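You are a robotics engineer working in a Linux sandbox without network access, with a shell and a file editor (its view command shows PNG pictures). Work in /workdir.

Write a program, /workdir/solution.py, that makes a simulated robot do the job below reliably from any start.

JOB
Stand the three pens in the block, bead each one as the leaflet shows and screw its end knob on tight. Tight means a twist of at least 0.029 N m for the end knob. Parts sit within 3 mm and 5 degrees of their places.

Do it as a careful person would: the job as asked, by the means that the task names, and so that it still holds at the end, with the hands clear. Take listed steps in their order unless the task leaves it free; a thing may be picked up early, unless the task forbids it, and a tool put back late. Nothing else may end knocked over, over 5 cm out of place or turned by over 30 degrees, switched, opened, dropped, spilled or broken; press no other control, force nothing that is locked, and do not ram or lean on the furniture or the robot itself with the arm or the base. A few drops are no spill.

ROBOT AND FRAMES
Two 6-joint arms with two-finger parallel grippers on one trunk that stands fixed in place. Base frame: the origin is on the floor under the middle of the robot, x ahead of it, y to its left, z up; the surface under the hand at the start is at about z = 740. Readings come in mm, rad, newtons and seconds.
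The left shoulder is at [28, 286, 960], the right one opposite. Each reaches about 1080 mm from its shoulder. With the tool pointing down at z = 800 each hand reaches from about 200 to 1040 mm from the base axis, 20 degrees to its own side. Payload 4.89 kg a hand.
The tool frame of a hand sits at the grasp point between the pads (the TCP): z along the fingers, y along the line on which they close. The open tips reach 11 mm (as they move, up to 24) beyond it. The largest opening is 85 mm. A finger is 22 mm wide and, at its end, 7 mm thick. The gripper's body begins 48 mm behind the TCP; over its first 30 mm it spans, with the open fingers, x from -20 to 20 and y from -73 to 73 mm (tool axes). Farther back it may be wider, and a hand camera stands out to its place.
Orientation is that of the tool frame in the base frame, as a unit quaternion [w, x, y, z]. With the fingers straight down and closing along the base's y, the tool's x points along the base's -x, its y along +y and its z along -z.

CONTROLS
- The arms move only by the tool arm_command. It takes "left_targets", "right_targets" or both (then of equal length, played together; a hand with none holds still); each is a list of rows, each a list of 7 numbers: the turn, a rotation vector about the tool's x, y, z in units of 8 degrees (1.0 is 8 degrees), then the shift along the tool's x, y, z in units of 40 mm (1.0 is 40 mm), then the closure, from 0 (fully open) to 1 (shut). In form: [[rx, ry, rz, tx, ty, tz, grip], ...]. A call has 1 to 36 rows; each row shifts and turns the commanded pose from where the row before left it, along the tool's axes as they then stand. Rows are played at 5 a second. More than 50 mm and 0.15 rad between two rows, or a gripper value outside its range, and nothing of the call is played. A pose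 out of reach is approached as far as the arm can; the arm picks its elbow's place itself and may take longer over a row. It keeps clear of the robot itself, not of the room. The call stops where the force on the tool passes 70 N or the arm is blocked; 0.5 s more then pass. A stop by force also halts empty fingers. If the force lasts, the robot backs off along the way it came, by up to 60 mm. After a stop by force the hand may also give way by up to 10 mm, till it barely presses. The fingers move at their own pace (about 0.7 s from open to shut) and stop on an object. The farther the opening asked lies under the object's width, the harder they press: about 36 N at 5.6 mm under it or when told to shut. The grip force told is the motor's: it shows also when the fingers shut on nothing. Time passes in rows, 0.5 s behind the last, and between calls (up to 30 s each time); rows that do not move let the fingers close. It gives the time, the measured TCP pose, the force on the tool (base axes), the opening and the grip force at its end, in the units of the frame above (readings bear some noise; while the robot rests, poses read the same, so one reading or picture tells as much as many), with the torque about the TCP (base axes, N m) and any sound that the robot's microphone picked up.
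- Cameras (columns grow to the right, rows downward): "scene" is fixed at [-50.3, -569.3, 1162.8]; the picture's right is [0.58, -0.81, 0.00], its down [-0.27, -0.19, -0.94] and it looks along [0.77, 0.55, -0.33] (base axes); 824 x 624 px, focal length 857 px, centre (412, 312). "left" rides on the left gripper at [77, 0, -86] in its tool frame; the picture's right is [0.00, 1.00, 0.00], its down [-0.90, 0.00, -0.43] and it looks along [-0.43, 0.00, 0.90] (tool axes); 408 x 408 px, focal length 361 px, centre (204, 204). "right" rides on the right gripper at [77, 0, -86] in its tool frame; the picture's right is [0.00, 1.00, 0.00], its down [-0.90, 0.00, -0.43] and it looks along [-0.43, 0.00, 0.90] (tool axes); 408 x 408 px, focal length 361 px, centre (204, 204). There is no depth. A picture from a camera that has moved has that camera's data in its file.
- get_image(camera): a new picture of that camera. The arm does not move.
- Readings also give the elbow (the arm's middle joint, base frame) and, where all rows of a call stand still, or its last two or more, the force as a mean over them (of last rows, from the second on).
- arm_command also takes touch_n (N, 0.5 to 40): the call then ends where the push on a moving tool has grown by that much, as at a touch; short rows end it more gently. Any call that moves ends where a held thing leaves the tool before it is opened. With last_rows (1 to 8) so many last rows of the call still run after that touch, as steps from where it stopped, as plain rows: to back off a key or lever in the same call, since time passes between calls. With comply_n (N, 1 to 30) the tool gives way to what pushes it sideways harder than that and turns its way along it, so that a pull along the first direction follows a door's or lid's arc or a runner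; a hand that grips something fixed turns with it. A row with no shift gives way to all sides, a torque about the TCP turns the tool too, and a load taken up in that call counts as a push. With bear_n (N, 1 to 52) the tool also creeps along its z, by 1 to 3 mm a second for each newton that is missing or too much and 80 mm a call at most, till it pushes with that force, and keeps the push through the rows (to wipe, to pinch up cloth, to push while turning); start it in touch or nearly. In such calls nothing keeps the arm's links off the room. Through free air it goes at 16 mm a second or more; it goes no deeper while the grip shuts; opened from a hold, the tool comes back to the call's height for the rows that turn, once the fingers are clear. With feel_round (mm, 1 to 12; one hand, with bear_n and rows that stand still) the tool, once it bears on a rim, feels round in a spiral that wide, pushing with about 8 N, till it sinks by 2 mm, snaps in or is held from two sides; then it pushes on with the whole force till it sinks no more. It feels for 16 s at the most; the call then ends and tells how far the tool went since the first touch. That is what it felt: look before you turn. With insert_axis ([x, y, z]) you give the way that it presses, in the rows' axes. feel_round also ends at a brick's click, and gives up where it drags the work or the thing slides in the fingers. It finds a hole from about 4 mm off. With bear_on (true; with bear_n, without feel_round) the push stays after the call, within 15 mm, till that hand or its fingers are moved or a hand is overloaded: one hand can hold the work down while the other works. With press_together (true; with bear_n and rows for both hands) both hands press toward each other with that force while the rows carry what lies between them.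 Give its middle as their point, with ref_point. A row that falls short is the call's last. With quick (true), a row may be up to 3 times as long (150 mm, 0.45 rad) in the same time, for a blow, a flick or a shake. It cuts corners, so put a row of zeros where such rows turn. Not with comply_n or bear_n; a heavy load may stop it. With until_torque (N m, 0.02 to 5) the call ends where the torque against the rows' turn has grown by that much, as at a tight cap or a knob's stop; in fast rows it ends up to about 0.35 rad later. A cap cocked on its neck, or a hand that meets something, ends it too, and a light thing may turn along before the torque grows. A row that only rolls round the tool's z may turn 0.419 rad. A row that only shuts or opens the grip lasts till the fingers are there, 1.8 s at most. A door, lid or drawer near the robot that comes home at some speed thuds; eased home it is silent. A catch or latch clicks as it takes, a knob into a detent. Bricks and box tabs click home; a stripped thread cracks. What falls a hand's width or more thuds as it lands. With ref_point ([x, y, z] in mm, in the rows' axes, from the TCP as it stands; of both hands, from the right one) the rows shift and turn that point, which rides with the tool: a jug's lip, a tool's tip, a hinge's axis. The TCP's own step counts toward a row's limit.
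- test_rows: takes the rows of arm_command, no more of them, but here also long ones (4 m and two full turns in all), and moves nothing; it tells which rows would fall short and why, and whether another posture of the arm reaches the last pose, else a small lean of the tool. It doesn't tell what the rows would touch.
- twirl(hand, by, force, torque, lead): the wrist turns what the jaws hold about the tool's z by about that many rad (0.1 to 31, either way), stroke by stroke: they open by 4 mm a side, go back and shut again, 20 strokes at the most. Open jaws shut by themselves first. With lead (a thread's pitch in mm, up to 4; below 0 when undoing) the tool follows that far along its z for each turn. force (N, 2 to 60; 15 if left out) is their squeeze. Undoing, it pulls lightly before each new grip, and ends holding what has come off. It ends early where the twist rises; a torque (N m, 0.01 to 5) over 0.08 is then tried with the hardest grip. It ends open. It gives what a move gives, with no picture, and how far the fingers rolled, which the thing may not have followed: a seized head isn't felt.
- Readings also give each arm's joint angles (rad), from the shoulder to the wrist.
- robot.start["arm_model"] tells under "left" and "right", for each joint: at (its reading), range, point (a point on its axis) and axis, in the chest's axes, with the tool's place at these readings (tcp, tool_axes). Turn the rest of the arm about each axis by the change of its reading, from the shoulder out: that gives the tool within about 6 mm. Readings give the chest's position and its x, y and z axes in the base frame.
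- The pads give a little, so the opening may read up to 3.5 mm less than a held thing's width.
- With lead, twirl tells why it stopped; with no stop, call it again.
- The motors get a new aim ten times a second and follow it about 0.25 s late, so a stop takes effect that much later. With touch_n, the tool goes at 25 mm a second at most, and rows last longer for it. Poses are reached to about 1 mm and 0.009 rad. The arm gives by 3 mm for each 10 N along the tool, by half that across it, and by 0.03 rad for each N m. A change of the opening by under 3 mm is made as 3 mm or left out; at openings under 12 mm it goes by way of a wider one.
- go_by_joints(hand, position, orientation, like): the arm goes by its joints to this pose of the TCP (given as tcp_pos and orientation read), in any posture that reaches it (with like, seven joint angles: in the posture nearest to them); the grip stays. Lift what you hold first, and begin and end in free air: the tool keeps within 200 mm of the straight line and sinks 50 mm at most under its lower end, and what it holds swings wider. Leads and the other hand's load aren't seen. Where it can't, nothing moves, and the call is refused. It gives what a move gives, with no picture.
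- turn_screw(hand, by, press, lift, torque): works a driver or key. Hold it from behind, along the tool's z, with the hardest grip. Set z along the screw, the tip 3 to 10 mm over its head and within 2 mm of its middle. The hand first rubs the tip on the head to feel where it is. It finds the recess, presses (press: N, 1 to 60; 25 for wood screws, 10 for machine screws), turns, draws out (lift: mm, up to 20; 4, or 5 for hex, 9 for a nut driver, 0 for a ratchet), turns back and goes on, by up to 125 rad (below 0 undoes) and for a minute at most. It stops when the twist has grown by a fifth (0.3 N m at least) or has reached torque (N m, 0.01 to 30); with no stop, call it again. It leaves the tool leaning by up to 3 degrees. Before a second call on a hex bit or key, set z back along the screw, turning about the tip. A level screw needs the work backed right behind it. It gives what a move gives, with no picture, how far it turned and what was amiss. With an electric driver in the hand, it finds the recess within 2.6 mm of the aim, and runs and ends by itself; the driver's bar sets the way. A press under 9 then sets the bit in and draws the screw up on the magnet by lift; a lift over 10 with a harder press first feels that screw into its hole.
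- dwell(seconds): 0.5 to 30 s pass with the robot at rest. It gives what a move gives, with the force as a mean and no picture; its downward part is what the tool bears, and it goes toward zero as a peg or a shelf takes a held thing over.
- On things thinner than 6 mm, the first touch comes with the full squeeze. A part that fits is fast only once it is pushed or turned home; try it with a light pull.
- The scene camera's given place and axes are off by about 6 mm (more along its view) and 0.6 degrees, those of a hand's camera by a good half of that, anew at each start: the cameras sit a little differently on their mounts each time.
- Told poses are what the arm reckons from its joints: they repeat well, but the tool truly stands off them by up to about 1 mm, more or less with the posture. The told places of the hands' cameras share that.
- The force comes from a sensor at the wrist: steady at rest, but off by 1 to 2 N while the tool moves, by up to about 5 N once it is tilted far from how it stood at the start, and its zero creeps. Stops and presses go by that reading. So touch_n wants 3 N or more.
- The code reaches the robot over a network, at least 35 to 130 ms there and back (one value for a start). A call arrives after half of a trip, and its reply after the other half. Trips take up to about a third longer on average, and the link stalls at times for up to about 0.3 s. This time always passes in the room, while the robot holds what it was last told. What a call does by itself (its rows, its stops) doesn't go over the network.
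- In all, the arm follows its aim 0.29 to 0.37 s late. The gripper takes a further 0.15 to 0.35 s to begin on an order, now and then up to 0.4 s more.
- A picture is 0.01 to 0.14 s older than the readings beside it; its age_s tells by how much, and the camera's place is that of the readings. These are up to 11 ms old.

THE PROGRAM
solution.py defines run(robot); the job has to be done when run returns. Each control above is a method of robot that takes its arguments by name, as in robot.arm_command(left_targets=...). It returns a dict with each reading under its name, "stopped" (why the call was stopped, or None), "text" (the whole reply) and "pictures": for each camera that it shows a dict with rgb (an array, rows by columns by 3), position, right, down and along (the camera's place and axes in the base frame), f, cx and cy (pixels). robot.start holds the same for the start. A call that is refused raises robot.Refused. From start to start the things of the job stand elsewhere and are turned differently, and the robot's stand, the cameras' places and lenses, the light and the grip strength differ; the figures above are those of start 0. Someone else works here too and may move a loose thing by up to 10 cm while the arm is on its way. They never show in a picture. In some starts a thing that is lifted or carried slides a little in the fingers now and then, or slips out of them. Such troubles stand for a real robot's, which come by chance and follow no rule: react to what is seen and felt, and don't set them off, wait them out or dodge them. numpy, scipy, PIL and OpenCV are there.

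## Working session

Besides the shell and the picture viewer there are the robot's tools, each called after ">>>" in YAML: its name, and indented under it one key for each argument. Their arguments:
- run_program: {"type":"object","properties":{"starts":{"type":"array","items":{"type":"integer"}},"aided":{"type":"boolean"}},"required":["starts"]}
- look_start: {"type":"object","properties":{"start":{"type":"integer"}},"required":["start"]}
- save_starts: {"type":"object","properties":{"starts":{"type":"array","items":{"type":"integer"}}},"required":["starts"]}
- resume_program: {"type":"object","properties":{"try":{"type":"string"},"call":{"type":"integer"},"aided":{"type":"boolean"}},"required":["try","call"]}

Start 0 reads:
clock: 0.0
left_tcp_pos: [534.0, 170.8, 1062.7]
left_orientation: [0.001, -0.001, 1.0, 0.0]
left_ft_force: [0.0, 0.0, 0.0]
left_ft_torque: [0.0, 0.0, 0.0]
left_finger_gap: 85.1
left_grasp_force: 0.1
left_joint angles: [0.232, 0.08, 0.0, 1.693, 1.775, 1.571, 0.232]
left_elbow: [91.8, 405.0, 1384.0]
right_tcp_pos: [550.0, -367.9, 1084.9]
right_orientation: [0.001, -0.001, 1.0, -0.002]
right_ft_force: [0.0, 0.0, 0.0]
right_ft_torque: [0.0, 0.0, 0.0]
right_finger_gap: 85.1
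right_grasp_force: 0.1
right_joint angles: [-0.168, -0.033, 0.0, 1.752, 1.721, 1.574, -0.169]
right_elbow: [48.1, -411.0, 1385.0]
chest position: [-0.1, -0.0, 960.0]
chest axes: [[1.0, 0.0004, 0.0], [-0.0004, 1.0, 0.0], [0.0, 0.0, 1.0]]
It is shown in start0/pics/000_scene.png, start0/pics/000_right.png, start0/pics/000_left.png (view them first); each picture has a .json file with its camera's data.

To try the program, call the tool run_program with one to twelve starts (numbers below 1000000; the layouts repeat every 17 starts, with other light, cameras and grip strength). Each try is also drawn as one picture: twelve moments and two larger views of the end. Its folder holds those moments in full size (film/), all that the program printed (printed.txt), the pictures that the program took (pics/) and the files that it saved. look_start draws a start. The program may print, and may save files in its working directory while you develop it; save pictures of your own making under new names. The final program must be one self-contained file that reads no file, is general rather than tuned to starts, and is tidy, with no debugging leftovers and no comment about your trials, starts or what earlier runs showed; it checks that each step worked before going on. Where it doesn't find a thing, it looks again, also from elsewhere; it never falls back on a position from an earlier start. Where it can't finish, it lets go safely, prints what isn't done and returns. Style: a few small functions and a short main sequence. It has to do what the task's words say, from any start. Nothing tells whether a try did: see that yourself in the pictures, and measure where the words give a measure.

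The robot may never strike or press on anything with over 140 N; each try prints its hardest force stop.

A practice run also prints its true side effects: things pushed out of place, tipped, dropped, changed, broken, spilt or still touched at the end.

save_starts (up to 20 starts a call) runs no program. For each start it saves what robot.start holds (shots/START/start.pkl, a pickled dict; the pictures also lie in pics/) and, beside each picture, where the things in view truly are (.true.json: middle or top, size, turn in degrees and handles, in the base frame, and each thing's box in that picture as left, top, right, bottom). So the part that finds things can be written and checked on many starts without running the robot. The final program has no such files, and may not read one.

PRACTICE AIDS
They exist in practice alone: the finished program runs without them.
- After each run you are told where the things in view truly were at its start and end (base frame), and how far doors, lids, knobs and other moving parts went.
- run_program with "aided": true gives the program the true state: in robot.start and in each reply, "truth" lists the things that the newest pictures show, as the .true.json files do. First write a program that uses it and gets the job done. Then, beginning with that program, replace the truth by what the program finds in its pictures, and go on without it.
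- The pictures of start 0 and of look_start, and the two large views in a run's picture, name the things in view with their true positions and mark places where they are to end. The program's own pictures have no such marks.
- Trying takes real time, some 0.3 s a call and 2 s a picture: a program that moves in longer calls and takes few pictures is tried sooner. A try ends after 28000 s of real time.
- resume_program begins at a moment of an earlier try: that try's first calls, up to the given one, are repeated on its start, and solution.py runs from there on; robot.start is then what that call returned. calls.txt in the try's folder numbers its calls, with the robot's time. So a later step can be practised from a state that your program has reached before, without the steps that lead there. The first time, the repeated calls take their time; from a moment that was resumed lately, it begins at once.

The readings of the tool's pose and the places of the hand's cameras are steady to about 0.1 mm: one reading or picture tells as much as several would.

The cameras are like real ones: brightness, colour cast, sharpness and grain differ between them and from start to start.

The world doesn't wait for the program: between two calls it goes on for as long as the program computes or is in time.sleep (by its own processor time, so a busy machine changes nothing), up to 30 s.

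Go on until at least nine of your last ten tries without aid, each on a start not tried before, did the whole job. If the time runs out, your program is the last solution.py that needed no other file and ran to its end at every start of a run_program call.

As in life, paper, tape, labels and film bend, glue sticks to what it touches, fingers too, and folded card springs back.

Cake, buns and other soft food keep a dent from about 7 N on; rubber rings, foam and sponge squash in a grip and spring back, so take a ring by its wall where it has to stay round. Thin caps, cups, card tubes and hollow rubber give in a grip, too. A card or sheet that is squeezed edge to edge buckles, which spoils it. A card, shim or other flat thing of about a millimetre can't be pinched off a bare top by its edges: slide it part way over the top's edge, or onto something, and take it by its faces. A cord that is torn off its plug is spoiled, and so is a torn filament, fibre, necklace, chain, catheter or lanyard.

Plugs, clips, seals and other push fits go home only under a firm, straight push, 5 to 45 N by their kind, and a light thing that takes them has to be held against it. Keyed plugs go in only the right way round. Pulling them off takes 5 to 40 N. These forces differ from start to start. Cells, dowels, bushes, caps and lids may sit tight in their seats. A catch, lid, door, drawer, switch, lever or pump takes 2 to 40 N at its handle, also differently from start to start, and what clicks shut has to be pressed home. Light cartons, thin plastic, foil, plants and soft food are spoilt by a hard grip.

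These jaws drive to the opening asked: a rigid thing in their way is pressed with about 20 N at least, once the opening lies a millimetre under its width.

```bash
cd /workdir; ls -laR . | head -50; cat start0/pics/*.json; nproc; free -g
```

```text
.:
total 16
drwxr-xr-x  4 agent agent 4096 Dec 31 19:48 .
drwxr-xr-x 22 root  root  4096 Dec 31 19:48 ..
drwxr-xr-x  2 agent agent 4096 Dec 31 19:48 pics
drwxr-xr-x  3 agent agent 4096 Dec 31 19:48 start0

./pics:
total 8
drwxr-xr-x 2 agent agent 4096 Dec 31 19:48 .
drwxr-xr-x 4 agent agent 4096 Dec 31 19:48 ..

./start0:
total 12
drwxr-xr-x 3 agent agent 4096 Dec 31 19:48 .
drwxr-xr-x 4 agent agent 4096 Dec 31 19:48 ..
drwxr-xr-x 2 agent agent 4096 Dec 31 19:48 pics

./start0/pics:
total 1140
drwxr-xr-x 2 agent agent   4096 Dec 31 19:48 .
drwxr-xr-x 3 agent agent   4096 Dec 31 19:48 ..
-rw-r--r-- 1 agent agent    193 Jan  1  1970 000_left.json
-rw-r--r-- 1 agent agent 211101 Jan  1  1970 000_left.png
-rw-r--r-- 1 agent agent    194 Jan  1  1970 000_right.json
-rw-r--r-- 1 agent agent 203133 Jan  1  1970 000_right.png
-rw-r--r-- 1 agent agent    195 Jan  1  1970 000_scene.json
-rw-r--r-- 1 agent agent 725593 Jan  1  1970 000_scene.png
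{"position": [457.2, 171.3, 1148.3], "right": [-0.0024, 1.0, -0.0027], "down": [0.903, 0.0033, 0.4297], "along": [0.4297, -0.0014, -0.903], "f": 361.2, "cx": 204.0, "cy": 204.0, "age_s": 0.019}{"position": [472.8, -367.0, 1171.7], "right": [-0.0027, 1.0, -0.0054], "down": [0.9028, 0.0048, 0.43], "along": [0.4301, -0.0036, -0.9028], "f": 361.2, "cx": 204.0, "cy": 204.0, "age_s": 0.024}{"position": [-50.3, -569.3, 1162.8], "right": [0.582, -0.8132, 0.0], "down": [-0.2674, -0.1913, -0.9444], "along": [0.768, 0.5496, -0.3288], "f": 857.2, "cx": 412.0, "cy": 312.0, "age_s": 0.023}2
               total        used        free      shared  buff/cache   available
Mem:               3           0           3           0           0           3
Swap:              0           0           0
```

View /workdir/start0/pics/000_scene.png

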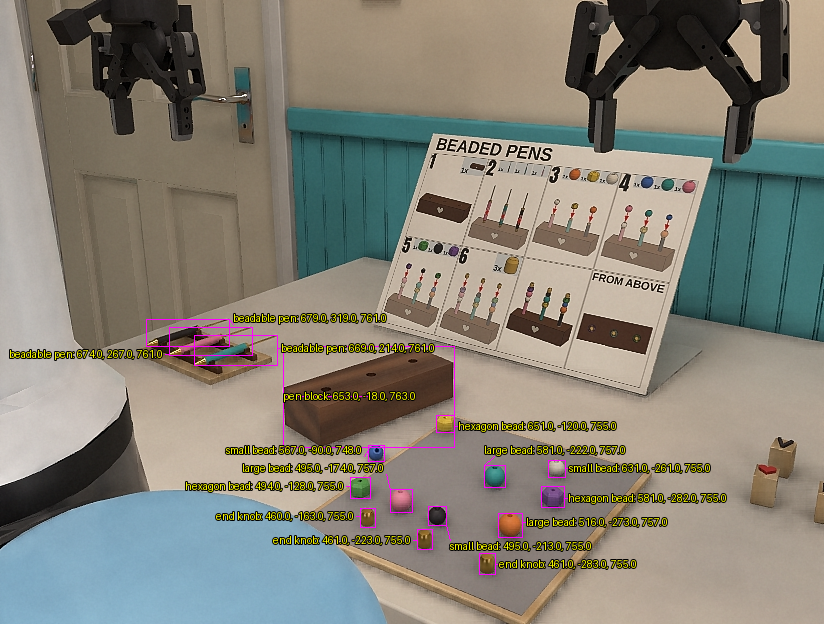

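View /workdir/start0/pics/000_right.png

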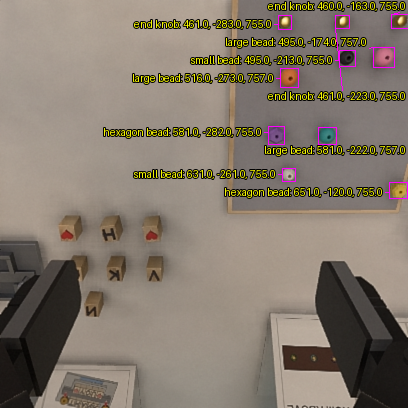

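View /workdir/start0/pics/000_left.png

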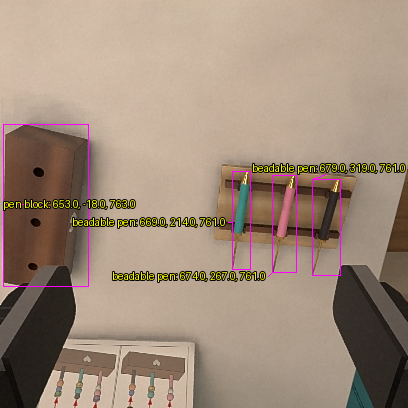

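>>> save_starts:
  starts: [0,1,2,3,4,5,6,7,8,9,10,11,12,13,14,15,16]

```text
shots/0: start.pkl, pics/000_scene.true.json, pics/000_right.true.json, pics/000_left.true.json
shots/1: start.pkl, pics/000_scene.true.json, pics/000_right.true.json, pics/000_left.true.json
shots/2: start.pkl, pics/000_scene.true.json, pics/000_right.true.json, pics/000_left.true.json
shots/3: start.pkl, pics/000_scene.true.json, pics/000_right.true.json, pics/000_left.true.json
shots/4: start.pkl, pics/000_scene.true.json, pics/000_right.true.json, pics/000_left.true.json
shots/5: start.pkl, pics/000_scene.true.json, pics/000_right.true.json, pics/000_left.true.json
shots/6: start.pkl, pics/000_scene.true.json, pics/000_right.true.json, pics/000_left.true.json
shots/7: start.pkl, pics/000_scene.true.json, pics/000_right.true.json, pics/000_left.true.json
shots/8: start.pkl, pics/000_scene.true.json, pics/000_right.true.json, pics/000_left.true.json
shots/9: start.pkl, pics/000_scene.true.json, pics/000_right.true.json, pics/000_left.true.json
shots/10: start.pkl, pics/000_scene.true.json, pics/000_right.true.json, pics/000_left.true.json
shots/11: start.pkl, pics/000_scene.true.json, pics/000_right.true.json, pics/000_left.true.json
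shots/12: start.pkl, pics/000_scene.true.json, pics/000_right.true.json, pics/000_left.true.json
shots/13: start.pkl, pics/000_scene.true.json, pics/000_right.true.json, pics/000_left.true.json
shots/14: start.pkl, pics/000_scene.true.json, pics/000_right.true.json, pics/000_left.true.json
shots/15: start.pkl, pics/000_scene.true.json, pics/000_right.true.json, pics/000_left.true.json
shots/16: start.pkl, pics/000_scene.true.json, pics/000_right.true.json, pics/000_left.true.json
```

```bash
cd /workdir; ls shots/0 shots/0/pics; cat shots/0/pics/000_scene.true.json; echo; python3 -c "
import pickle
d=pickle.load(open('shots/0/start.pkl','rb'))
for k,v in d.items():
    if k=='pictures':
        for c,p in v.items(): print(c,{a:(b.shape if hasattr(b,'shape') else b) for a,b in p.items()})
    else: print(k,v)
"; python3 -c "import cv2,scipy,numpy,sys;print(cv2.__version__,scipy.__version__,numpy.__version__,sys.version)"; pip list 2>/dev/null
```

```text
shots/0:
pics
start.pkl

shots/0/pics:
000_left.json
000_left.png
000_left.true.json
000_right.json
000_right.png
000_right.true.json
000_scene.json
000_scene.png
000_scene.true.json
{"time_s": 0.0, "things": [{"name": "pen block", "centre": [653.0, -18.0, 763.0], "size": [190.0, 71.0, 47.0], "yaw": 166.0, "tilt": 0, "foot_top_z": [740.0, 787.0], "box": [283, 346, 454, 447]}, {"name": "beadable pen", "centre": [674.0, 267.0, 761.0], "size": [10.0, 10.0, 135.0], "yaw": -95.0, "tilt": 90, "foot_top_z": [755.0, 767.0], "box": [169, 327, 252, 355]}, {"name": "small bead", "centre": [631.0, -261.0, 755.0], "size": [16.0, 16.0, 14.0], "yaw": -70.0, "tilt": 0, "foot_top_z": [748.0, 762.0], "box": [548, 460, 565, 477]}, {"name": "large bead", "centre": [495.0, -174.0, 757.0], "size": [20.0, 20.0, 18.0], "yaw": 115.0, "tilt": 0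, "foot_top_z": [748.0, 766.0], "box": [390, 489, 412, 512]}, {"name": "hexagon bead", "centre": [581.0, -282.0, 755.0], "size": [20.0, 17.0, 14.0], "yaw": 91.0, "tilt": 0, "foot_top_z": [748.0, 762.0], "box": [541, 486, 564, 507]}, {"name": "beadable pen", "centre": [669.0, 214.0, 761.0], "size": [10.0, 10.0, 135.0], "yaw": -95.0, "tilt": 90, "foot_top_z": [755.0, 767.0], "box": [194, 335, 277, 365]}, {"name": "hexagon bead", "centre": [651.0, -120.0, 755.0], "size": [20.0, 17.0, 14.0], "yaw": -128.0, "tilt": 0, "foot_top_z": [748.0, 762.0], "box": [436, 415, 454, 432]}, {"name": "large bead", "centre": [581.0, -222.0, 757.0], "size": [20.0, 20.0, 18.0], "yaw": 91.0, "tilt": 0, "foot_top_z": [748.0, 766.0], "box": [484, 465, 505, 487]}, {"name": "small bead", "centre": [495.0, -213.0, 755.0], "size": [16.0, 16.0, 14.0], "yaw": -108.0, "tilt": 0, "foot_top_z": [748.0, 762.0], "box": [428, 506, 446, 525]}, {"name": "beadable pen", "centre": [679.0, 319.0, 761.0], "size": [10.0, 10.0, 135.0], "yaw": -95.0, "tilt": 90, "foot_top_z": [755.0, 767.0], "box": [146, 319, 229, 346]}, {"name": "large bead", "centre": [516.0, -273.0, 757.0], "size": [20.0, 20.0, 18.0], "yaw": 33.0, "tilt": 0, "foot_top_z": [748.0, 766.0], "box": [498, 513, 522, 537]}, {"name": "small bead", "centre": [567.0, -90.0, 748.0], "size": [16.0, 16.0, 14.0], "yaw": 106.0, "tilt": 138, "foot_top_z": [735.0, 761.0], "box": [368, 445, 384, 461]}, {"name": "hexagon bead", "centre": [494.0, -128.0, 755.0], "size": [20.0, 17.0, 14.0], "yaw": -160.0, "tilt": 0, "foot_top_z": [748.0, 762.0], "box": [350, 477, 370, 498]}, {"name": "end knob", "centre": [460.0, -163.0, 755.0], "size": [12.0, 12.0, 14.0], "yaw": 91.0, "tilt": 0, "foot_top_z": [748.0, 762.0], "box": [360, 508, 375, 527]}, {"name": "end knob", "centre":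 [461.0, -223.0, 755.0], "size": [12.0, 12.0, 14.0], "yaw": 91.0, "tilt": 0, "foot_top_z": [748.0, 762.0], "box": [417, 529, 432, 549]}, {"name": "end knob", "centre": [461.0, -283.0, 755.0], "size": [12.0, 12.0, 14.0], "yaw": 91.0, "tilt": 0, "foot_top_z": [748.0, 762.0], "box": [479, 553, 495, 574]}]}
stopped None
text clock: 0.0
left_tcp_pos: [534.0, 170.8, 1062.7]
left_orientation: [0.001, -0.001, 1.0, 0.0]
left_ft_force: [0.0, 0.0, 0.0]
left_ft_torque: [0.0, 0.0, 0.0]
left_finger_gap: 85.1
left_grasp_force: 0.1
left_joint angles: [0.232, 0.08, 0.0, 1.693, 1.775, 1.571, 0.232]
left_elbow: [91.8, 405.0, 1384.0]
right_tcp_pos: [550.0, -367.9, 1084.9]
right_orientation: [0.001, -0.001, 1.0, -0.002]
right_ft_force: [0.0, 0.0, 0.0]
right_ft_torque: [0.0, 0.0, 0.0]
right_finger_gap: 85.1
right_grasp_force: 0.1
right_joint angles: [-0.168, -0.033, 0.0, 1.752, 1.721, 1.574, -0.169]
right_elbow: [48.1, -411.0, 1385.0]
chest position: [-0.1, -0.0, 960.0]
chest axes: [[1.0, 0.0004, 0.0], [-0.0004, 1.0, 0.0], [0.0, 0.0, 1.0]]
clock 0.0
left_tcp_pos [534.0, 170.8, 1062.7]
left_orientation [0.001, -0.001, 1.0, 0.0]
left_ft_force [0.0, 0.0, 0.0]
left_ft_torque [0.0, 0.0, 0.0]
left_finger_gap 85.1
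left_grasp_force 0.1
left_joint angles [0.232, 0.08, 0.0, 1.693, 1.775, 1.571, 0.232]
left_elbow [91.8, 405.0, 1384.0]
right_tcp_pos [550.0, -367.9, 1084.9]
right_orientation [0.001, -0.001, 1.0, -0.002]
right_ft_force [0.0, 0.0, 0.0]
right_ft_torque [0.0, 0.0, 0.0]
right_finger_gap 85.1
right_grasp_force 0.1
right_joint angles [-0.168, -0.033, 0.0, 1.752, 1.721, 1.574, -0.169]
right_elbow [48.1, -411.0, 1385.0]
chest position [-0.1, -0.0, 960.0]
chest axes [[1.0, 0.0004, 0.0], [-0.0004, 1.0, 0.0], [0.0, 0.0, 1.0]]
scene {'position': (3,), 'right': (3,), 'down': (3,), 'along': (3,), 'f': 857.2, 'cx': 412.0, 'cy': 312.0, 'age_s': 0.023, 'rgb': (624, 824, 3)}
right {'position': (3,), 'right': (3,), 'down': (3,), 'along': (3,), 'f': 361.2, 'cx': 204.0, 'cy': 204.0, 'age_s': 0.024, 'rgb': (408, 408, 3)}
left {'position': (3,), 'right': (3,), 'down': (3,), 'along': (3,), 'f': 361.2, 'cx': 204.0, 'cy': 204.0, 'age_s': 0.019, 'rgb': (408, 408, 3)}
arm_model {'left': {'at': [0.23161, 0.08081, 0.0, 1.69297, 1.77483, 1.57062, 0.23213], 'range': [[-2.96706, 2.96706], [-1.65806, 1.95477], [0.0, 0.0], [0.03491, 2.86234], [-1.15192, 4.76475], [-2.96706, 2.96706], [-3.05433, 3.05433]], 'point': [[60.0, 420.0, 0.0], [28.3, 285.7, 0.0], [28.3, 285.7, 0.0], [91.8, 405.3, 423.6], [465.5, 317.2, 344.6], [436.4, 193.6, 344.6], [533.8, 170.6, 244.7]], 'axis': [[0.0, 0.0, -1.0], [0.2295, 0.9733, 0.0], [0.0, 0.0, 0.0], [0.2295, 0.9733, 0.0], [-0.2295, -0.9733, 0.0], [0.9733, -0.2295, 0.001], [-0.001, 0.0004, 1.0]], 'slides': [False, False, False, False, False, False, False], 'tcp': [533.9, 170.5, 102.6], 'tool_axes': [[-1.0, -0.0006, -0.001], [-0.0006, 1.0, -0.0004], [0.001, -0.0004, -1.0]]}, 'right': {'at': [-0.16842, -0.03264, 0.0, 1.75249, 1.72177, 1.57376, -0.1693], 'range': [[-2.96706, 2.96706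], [-1.65806, 1.95477], [0.0, 0.0], [0.03491, 2.86234], [-1.15192, 4.76475], [-2.96706, 2.96706], [-3.05433, 3.05433]], 'point': [[60.0, -420.0, 0.0], [83.1, -284.0, 0.0], [83.1, -284.0, 0.0], [47.5, -410.8, 424.8], [429.6, -475.7, 366.6], [450.9, -350.5, 366.6], [549.7, -367.6, 266.8]], 'axis': [[0.0, 0.0, 1.0], [0.1676, 0.9859, 0.0], [0.0, 0.0, 0.0], [0.1676, 0.9859, 0.0], [-0.1676, -0.9859, 0.0], [-0.9859, 0.1676, -0.002], [0.0014, -0.0033, -1.0]], 'slides': [False, False, False, False, False, False, False], 'tcp': [549.9, -368.1, 124.7], 'tool_axes': [[-1.0, -0.0009, -0.0014], [-0.0009, 1.0, -0.0033], [0.0014, -0.0033, -1.0]]}}
4.12.0 1.16.1 2.3.5 3.13.15 (main, Aug  5 2026, 12:25:43) [GCC 15.3.0]
```

```bash
cd /workdir; mkdir -p v; python3 -c "
from PIL import Image
for g,ss in enumerate([range(0,4),range(4,8),range(8,12),range(12,16),[16]]):
    im=Image.new('RGB',(1648,1248))
    for i,s in enumerate(ss):
        im.paste(Image.open(f'shots/{s}/pics/000_scene.png'),(824*(i%2),624*(i//2)))
    im.save(f'v/sc{g}.png')
"
```

```text
(no output)
```

View /workdir/v/sc0.png

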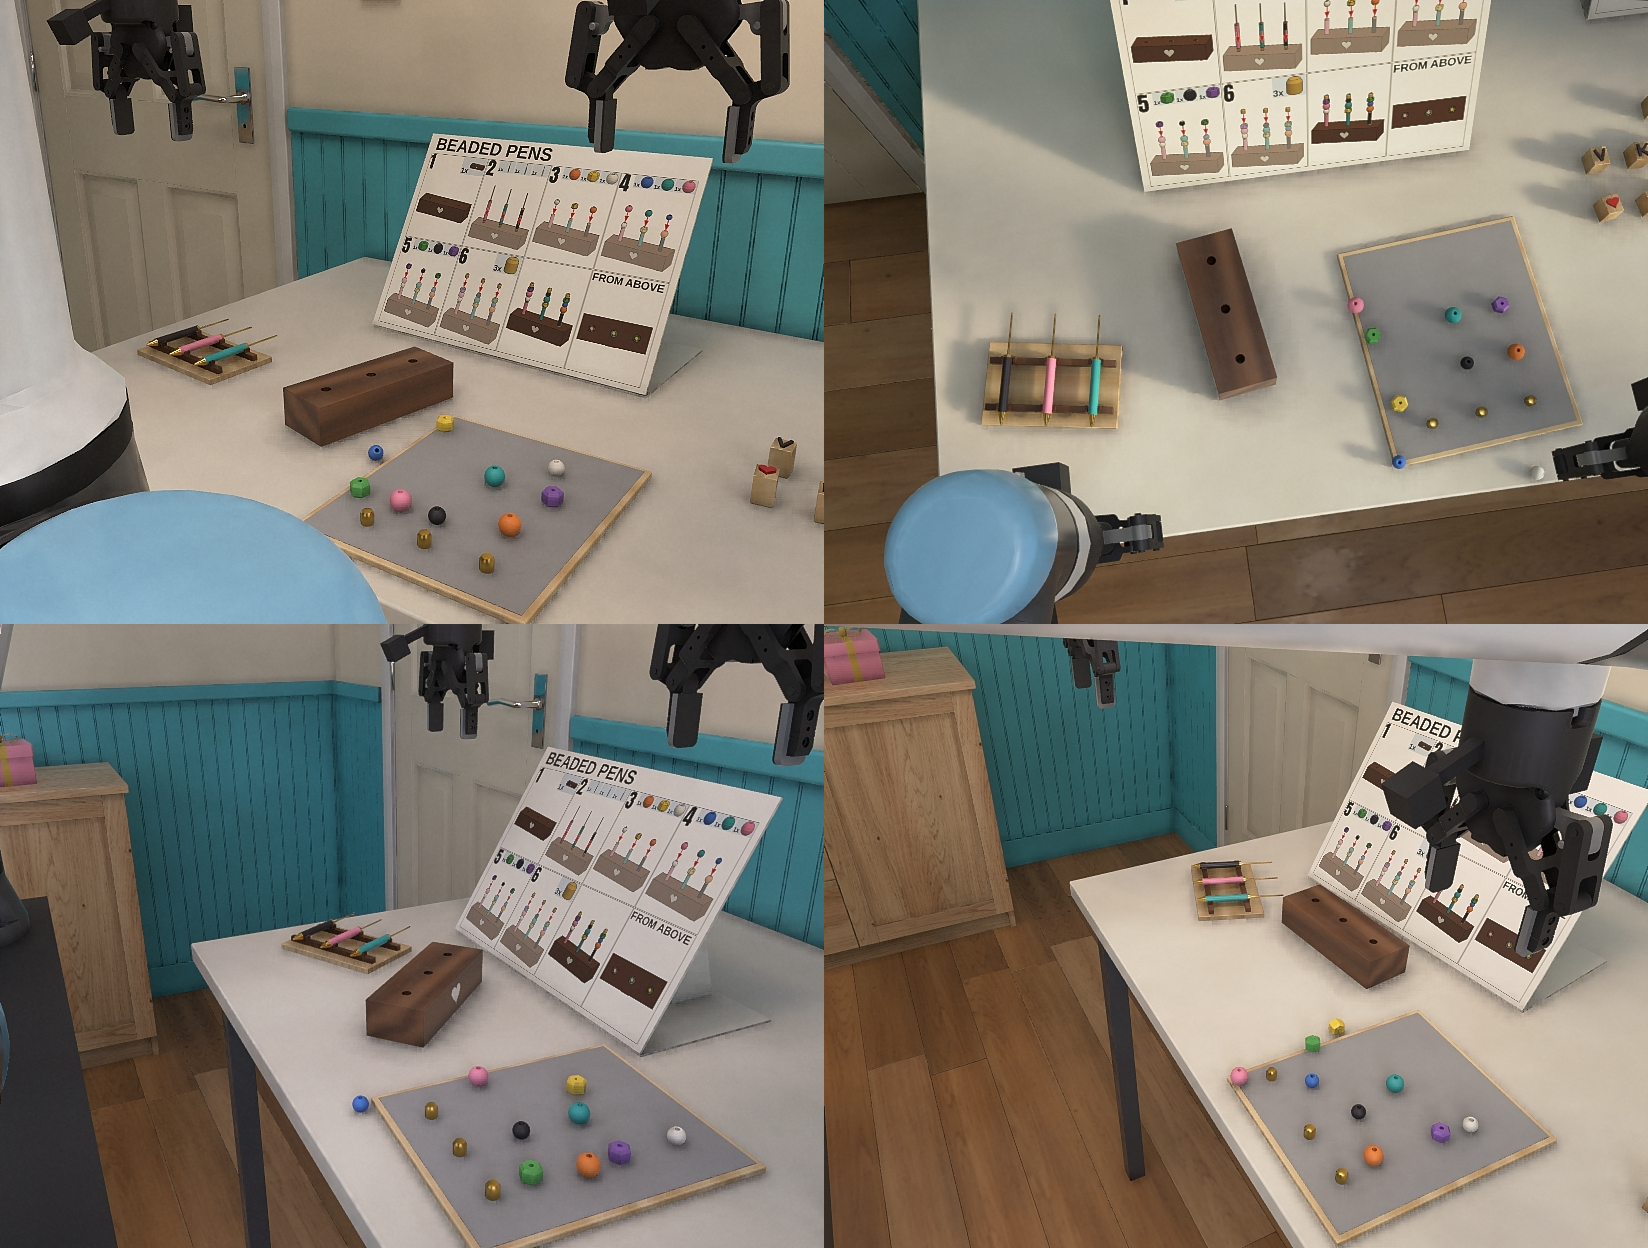

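View /workdir/v/sc1.png

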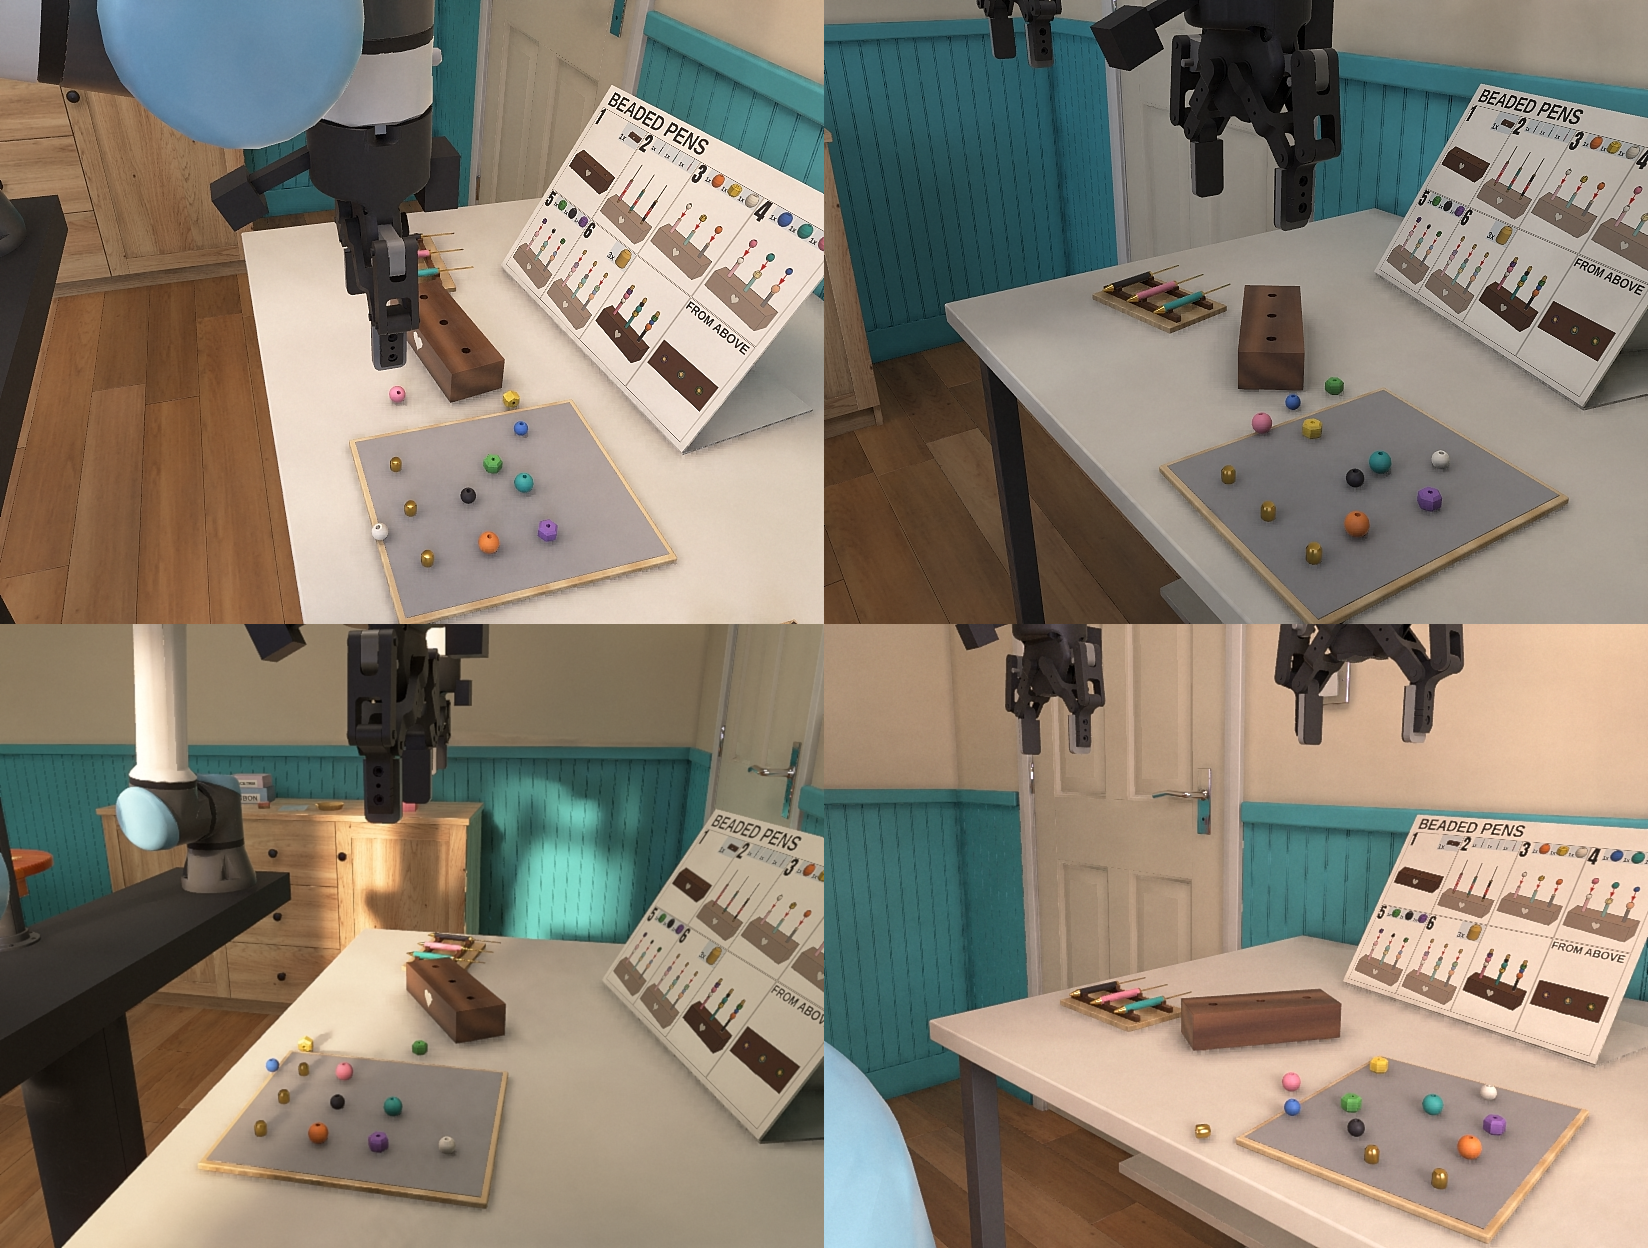

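View /workdir/v/sc2.png

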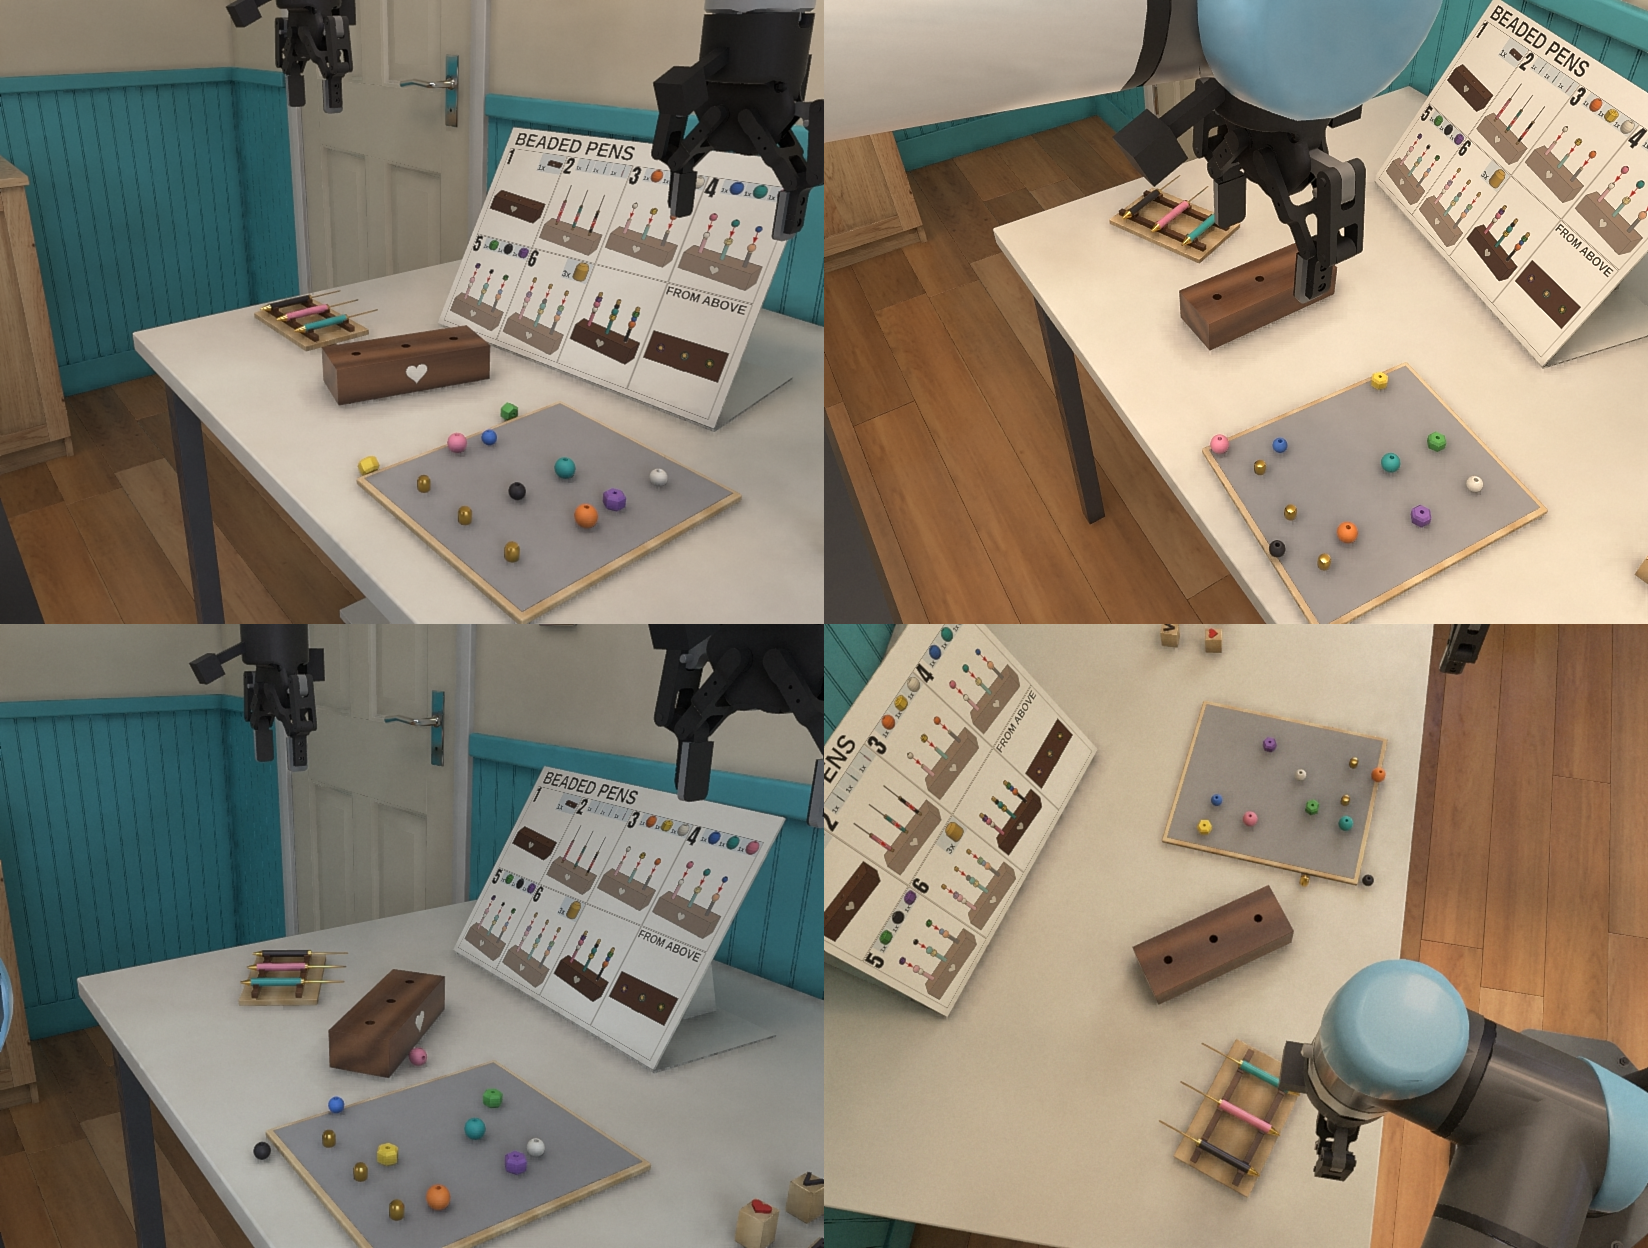

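View /workdir/v/sc3.png

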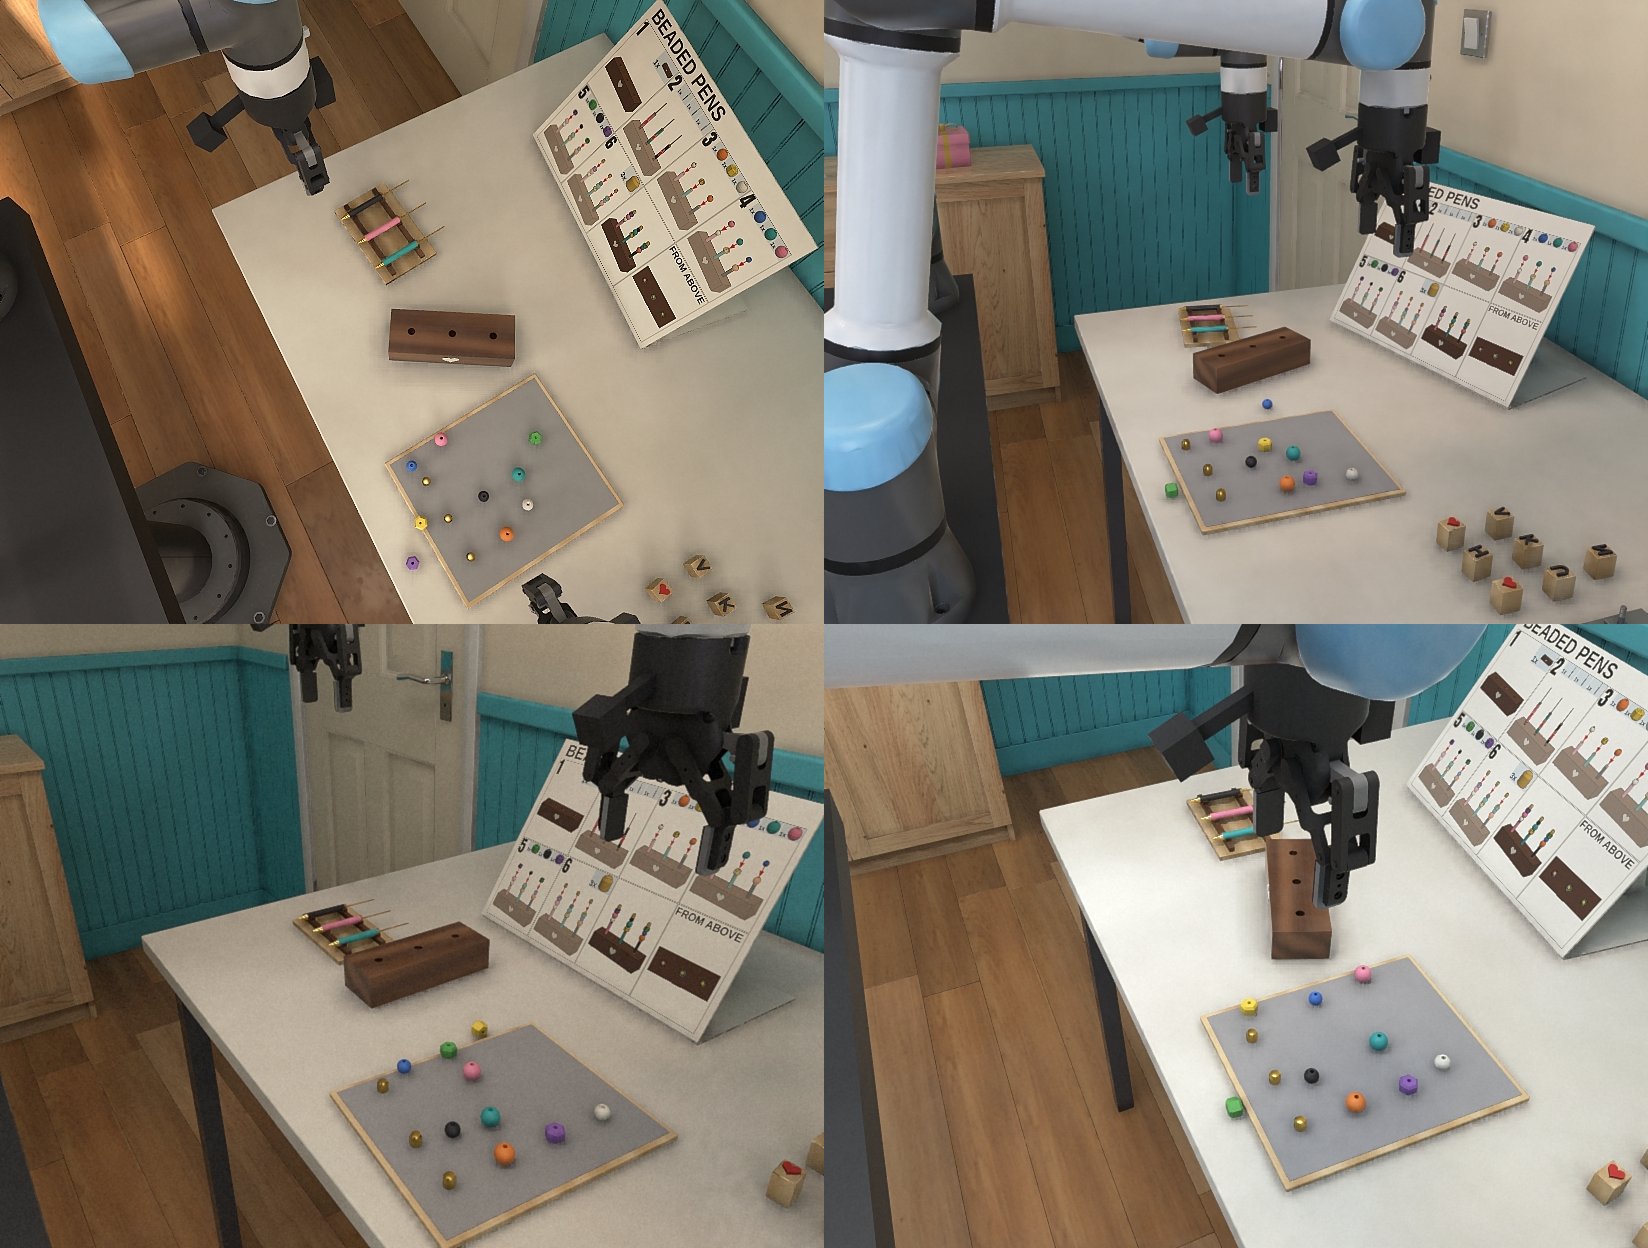

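```bash
cd /workdir; cat > tr.py <<'E'
import json,pickle,sys
for s in range(17):
    th={}
    for c in ['scene','left','right']:
        for t in json.load(open(f'shots/{s}/pics/000_{c}.true.json'))['things']:
            th[(t['name'],tuple(t['centre']))]=t
    d=pickle.load(open(f'shots/{s}/start.pkl','rb'))
    print('--',s,d['left_tcp_pos'],d['right_tcp_pos'],d['chest position'],[round(x) for x in d['pictures']['scene']['position']])
    print('  '+'; '.join(f"{k[0].split()[0][:3]} {int(k[1][0])},{int(k[1][1])},{int(k[1][2])}"+(f" y{int(t['yaw'])}" if 'pen' in k[0] else '')+(f" T{t['tilt']}" if t['tilt'] and 'beadable' not in k[0] else '') for k,t in sorted(th.items())))
E
python3 tr.py
```

```text
-- 0 [534.0, 170.8, 1062.7] [550.0, -367.9, 1084.9] [-0.1, -0.0, 960.0] [-50, -569, 1163]
  bea 669,214,761 y-95; bea 674,267,761 y-95; bea 679,319,761 y-95; end 460,-163,755; end 461,-283,755; end 461,-223,755; hex 494,-128,755; hex 581,-282,755; hex 651,-120,755; lar 495,-174,757; lar 516,-273,757; lar 581,-222,757; pen 653,-18,763 y166; sma 495,-213,755; sma 567,-90,748 T138; sma 631,-261,755
-- 1 [537.6, 160.0, 1045.3] [547.2, -312.0, 999.3] [-0.1, -0.1, 960.1] [525, 30, 1748]
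  bea 740,168,761 y-99; bea 748,221,761 y-99; bea 757,272,761 y-99; end 625,-215,755; end 630,-275,755; end 635,-335,755; hex 653,-181,755; hex 738,-164,755; hex 755,-324,755; lar 695,-329,757; lar 750,-264,757; lar 778,-150,757 T11; pen 786,7,763 y8; sma 553,-325,748 T60; sma 586,-168,755 T10; sma 690,-270,755
-- 2 [682.9, 253.7, 1045.9] [590.3, -305.6, 1097.4] [0.1, -0.0, 960.0] [150, -711, 1172]
  bea 523,341,761 y-62; bea 548,295,761 y-62; bea 573,248,761 y-62; end 438,-268,755; end 442,-208,755; end 445,-148,755; hex 476,-264,755; hex 558,-275,755; hex 590,-173,755; lar 512,-119,757; lar 522,-279,757; lar 561,-215,757; pen 553,67,763 y40; sma 396,-98,747; sma 502,-212,755; sma 618,-279,755
-- 3 [572.5, 328.0, 1081.0] [664.8, -264.8, 1069.5] [0.0, 0.1, 959.9] [303, -573, 1343]
  bea 751,265,761 y-110; bea 769,314,761 y-110; bea 787,363,761 y-110; end 606,-225,755; end 607,-165,755; end 613,-76,755; hex 680,-55,755 T9; hex 726,-227,755; hex 726,-37,749 T90; lar 578,-65,757; lar 646,-220,757; lar 726,-152,757; pen 833,110,763 y96; sma 647,-105,755; sma 667,-166,755; sma 761,-233,755
-- 4 [613.4, 295.3, 1043.6] [516.4, -217.4, 1032.1] [0.0, -0.1, 960.0] [429, -625, 1334]
  bea 697,237,761 y-92; bea 699,290,761 y-92; bea 701,342,761 y-92; end 559,-229,755; end 559,-169,755; end 559,-109,755; hex 658,-134,755; hex 679,-228,755; hex 718,-38,749 T90; lar 589,3,750 T37; lar 619,-229,757; lar 679,-168,757; pen 669,79,763 y-82; sma 524,-189,755 T15; sma 619,-169,755; sma 707,-92,755
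-- 5 [528.7, 186.3, 1084.9] [533.9, -168.4, 1023.8] [-0.1, 0.1, 960.0] [235, -580, 1164]
  bea 730,347,761 y-80; bea 739,296,761 y-80; bea 749,243,761 y-80; end 562,-219,755; end 565,-159,755; end 567,-99,755; hex 674,-84,755; hex 682,-224,755; hex 757,-22,747 T180; lar 609,-215,757; lar 639,-51,757 T13; lar 685,-164,757; pen 760,93,763 y-128; sma 653,-166,755; sma 700,-23,747 T180; sma 734,-190,755
-- 6 [563.1, 188.5, 1066.3] [657.5, -426.7, 1094.2] [-0.1, 0.0, 960.1] [770, -874, 1149]
  bea 585,170,761 y-98; bea 593,222,761 y-98; bea 600,274,761 y-98; end 487,-271,755; end 487,-211,755; end 488,-331,755; hex 463,-142,749 T90; hex 604,-119,747 T180; hex 608,-330,755; lar 536,-211,757; lar 548,-331,757; lar 607,-270,757; pen 623,9,763 y-58; sma 448,-209,754; sma 547,-271,755; sma 673,-322,755
-- 7 [535.7, 164.6, 1093.1] [557.4, -203.6, 1098.0] [0.1, 0.1, 959.9] [75, -536, 1059]
  bea 715,217,761 y-91; bea 716,270,761 y-91; bea 718,322,761 y-91; end 517,-81,746 T90; end 576,-223,755; end 581,-283,755; hex 646,-153,755; hex 700,-273,755; hex 749,-119,755; lar 640,-278,757; lar 656,-71,749 T180; lar 695,-213,757; pen 758,63,763 y150; sma 598,-119,755; sma 606,-187,755; sma 766,-237,755
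-- 8 [586.8, 100.4, 1062.9] [688.0, -402.5, 1004.5] [-0.1, 0.1, 960.0] [128, -750, 1147]
  bea 622,187,761 y-89; bea 622,239,761 y-89; bea 623,134,761 y-89; end 488,-378,755; end 488,-318,755; end 488,-258,755; hex 467,-196,749 T49; hex 608,-378,755; hex 651,-192,749 T90; lar 555,-222,757; lar 568,-382,757; lar 608,-318,757; pen 614,-48,763 y-15; sma 548,-318,755; sma 590,-230,755; sma 668,-378,755
-- 9 [548.0, 115.9, 1063.8] [473.5, -299.9, 1099.7] [-0.0, 0.1, 960.0] [230, -633, 1422]
  bea 656,232,761 y-68; bea 676,184,761 y-68; bea 696,135,761 y-68; end 507,-362,755; end 513,-302,755; end 518,-243,755; hex 615,-376,755; hex 692,-318,755; hex 699,-220,755; lar 498,-197,757; lar 543,-351,757; lar 632,-313,757; pen 664,-29,763 y180; sma 478,-328,755; sma 551,-231,755; sma 686,-378,755
-- 10 [554.9, 79.2, 1052.8] [590.3, -530.9, 1096.6] [-0.0, 0.1, 960.0] [125, -866, 1182]
  bea 563,94,761 y-121; bea 590,139,761 y-121; bea 617,183,761 y-121; end 436,-367,755; end 437,-307,755; end 438,-247,755; hex 469,-298,755; hex 556,-369,755; hex 607,-271,755; lar 471,-374,757; lar 557,-309,757; lar 598,-150,750 T77; pen 608,-77,763 y37; sma 383,-222,747; sma 471,-199,755; sma 586,-360,755
-- 11 [581.3, 132.3, 1015.1] [527.1, -326.6, 1090.9] [0.0, 0.1, 959.8] [654, 244, 1739]
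  bea 659,79,761 y-109; bea 676,129,761 y-109; bea 693,179,761 y-109; end 583,-366,755; end 588,-306,755; end 627,-181,747 T129; hex 631,-287,755; hex 703,-375,755; hex 771,-233,755; lar 548,-351,757 T11; lar 584,-269,757; lar 712,-255,757; pen 729,-69,763 y35; sma 544,-196,747; sma 654,-334,755; sma 762,-277,755
-- 12 [568.5, 212.3, 1088.3] [574.4, -383.2, 1010.3] [0.2, 0.1, 959.8] [474, -234, 1763]
  bea 691,288,761 y-84; bea 696,236,761 y-84; bea 701,183,761 y-84; end 547,-156,755; end 550,-216,755; end 552,-276,755; hex 477,-244,747; hex 513,-202,755 T9; hex 719,-177,755; lar 595,-112,757; lar 612,-273,757; lar 670,-210,757; pen 683,15,763 y-31; sma 538,-126,755; sma 610,-213,755; sma 659,-253,755
-- 13 [619.5, 209.3, 1027.4] [626.3, -290.7, 1078.0] [0.2, 0.0, 960.1] [178, -1144, 1361]
  bea 576,214,761 y-100; bea 585,267,761 y-100; bea 594,318,761 y-100; end 419,-144,755; end 430,-275,755; end 430,-215,755; hex 375,-238,749 T90; hex 522,-180,755; hex 550,-275,755; lar 464,-137,757; lar 516,-281,757; lar 550,-215,757; pen 589,71,763 y-162; sma 490,-215,755; sma 570,-56,747; sma 605,-284,755
-- 14 [633.3, 330.5, 1091.3] [632.1, -204.2, 1049.8] [-0.1, 0.0, 960.0] [181, -530, 1239]
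  bea 660,283,761 y-92; bea 662,336,761 y-92; bea 664,388,761 y-92; end 469,-162,755; end 474,-103,755; end 491,-17,755; hex 586,-7,755; hex 589,-173,755; hex 647,13,749 T90; lar 529,-168,757; lar 551,-121,757; lar 582,-54,757; pen 665,167,763 y179; sma 510,-113,755; sma 528,-3,755; sma 648,-178,755
-- 15 [587.1, 305.1, 1056.1] [521.0, -205.8, 1071.4] [0.2, 0.1, 959.6] [305, -600, 1386]
  bea 710,250,761 y-94; bea 713,303,761 y-94; bea 717,354,761 y-94; end 537,-214,755; end 539,-154,755; end 542,-94,755; hex 488,-167,749 T90; hex 556,-56,755; hex 657,-219,755; lar 597,-217,757; lar 659,-159,757; lar 697,-64,757; pen 688,89,763 y-113; sma 574,-169,755; sma 629,-75,755; sma 706,-208,755
-- 16 [554.7, 80.5, 1037.4] [604.6, -399.9, 1002.8] [-0.1, -0.0, 960.0] [659, -865, 1238]
  bea 721,285,761 y-54; bea 751,243,761 y-54; bea 783,200,761 y-54; end 627,-210,755; end 629,-322,755; end 630,-270,755; hex 728,-331,755; hex 780,-188,755; hex 784,-322,755; lar 570,-171,749 T77; lar 692,-328,757; lar 750,-266,757; pen 753,-57,763 y-155; sma 578,-308,747; sma 690,-268,755; sma 741,-183,755
```

```bash
cd /workdir; python3 -c "
from PIL import Image
im=Image.open('shots/0/pics/000_scene.png').crop((370,130,720,400)).resize((1400,1080),Image.LANCZOS); im.save('v/a.png')
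im=Image.open('shots/4/pics/000_scene.png').crop((490,80,824,460)).resize((1169,1330),Image.LANCZOS); im.save('v/b.png')
"
```

```text
(no output)
```

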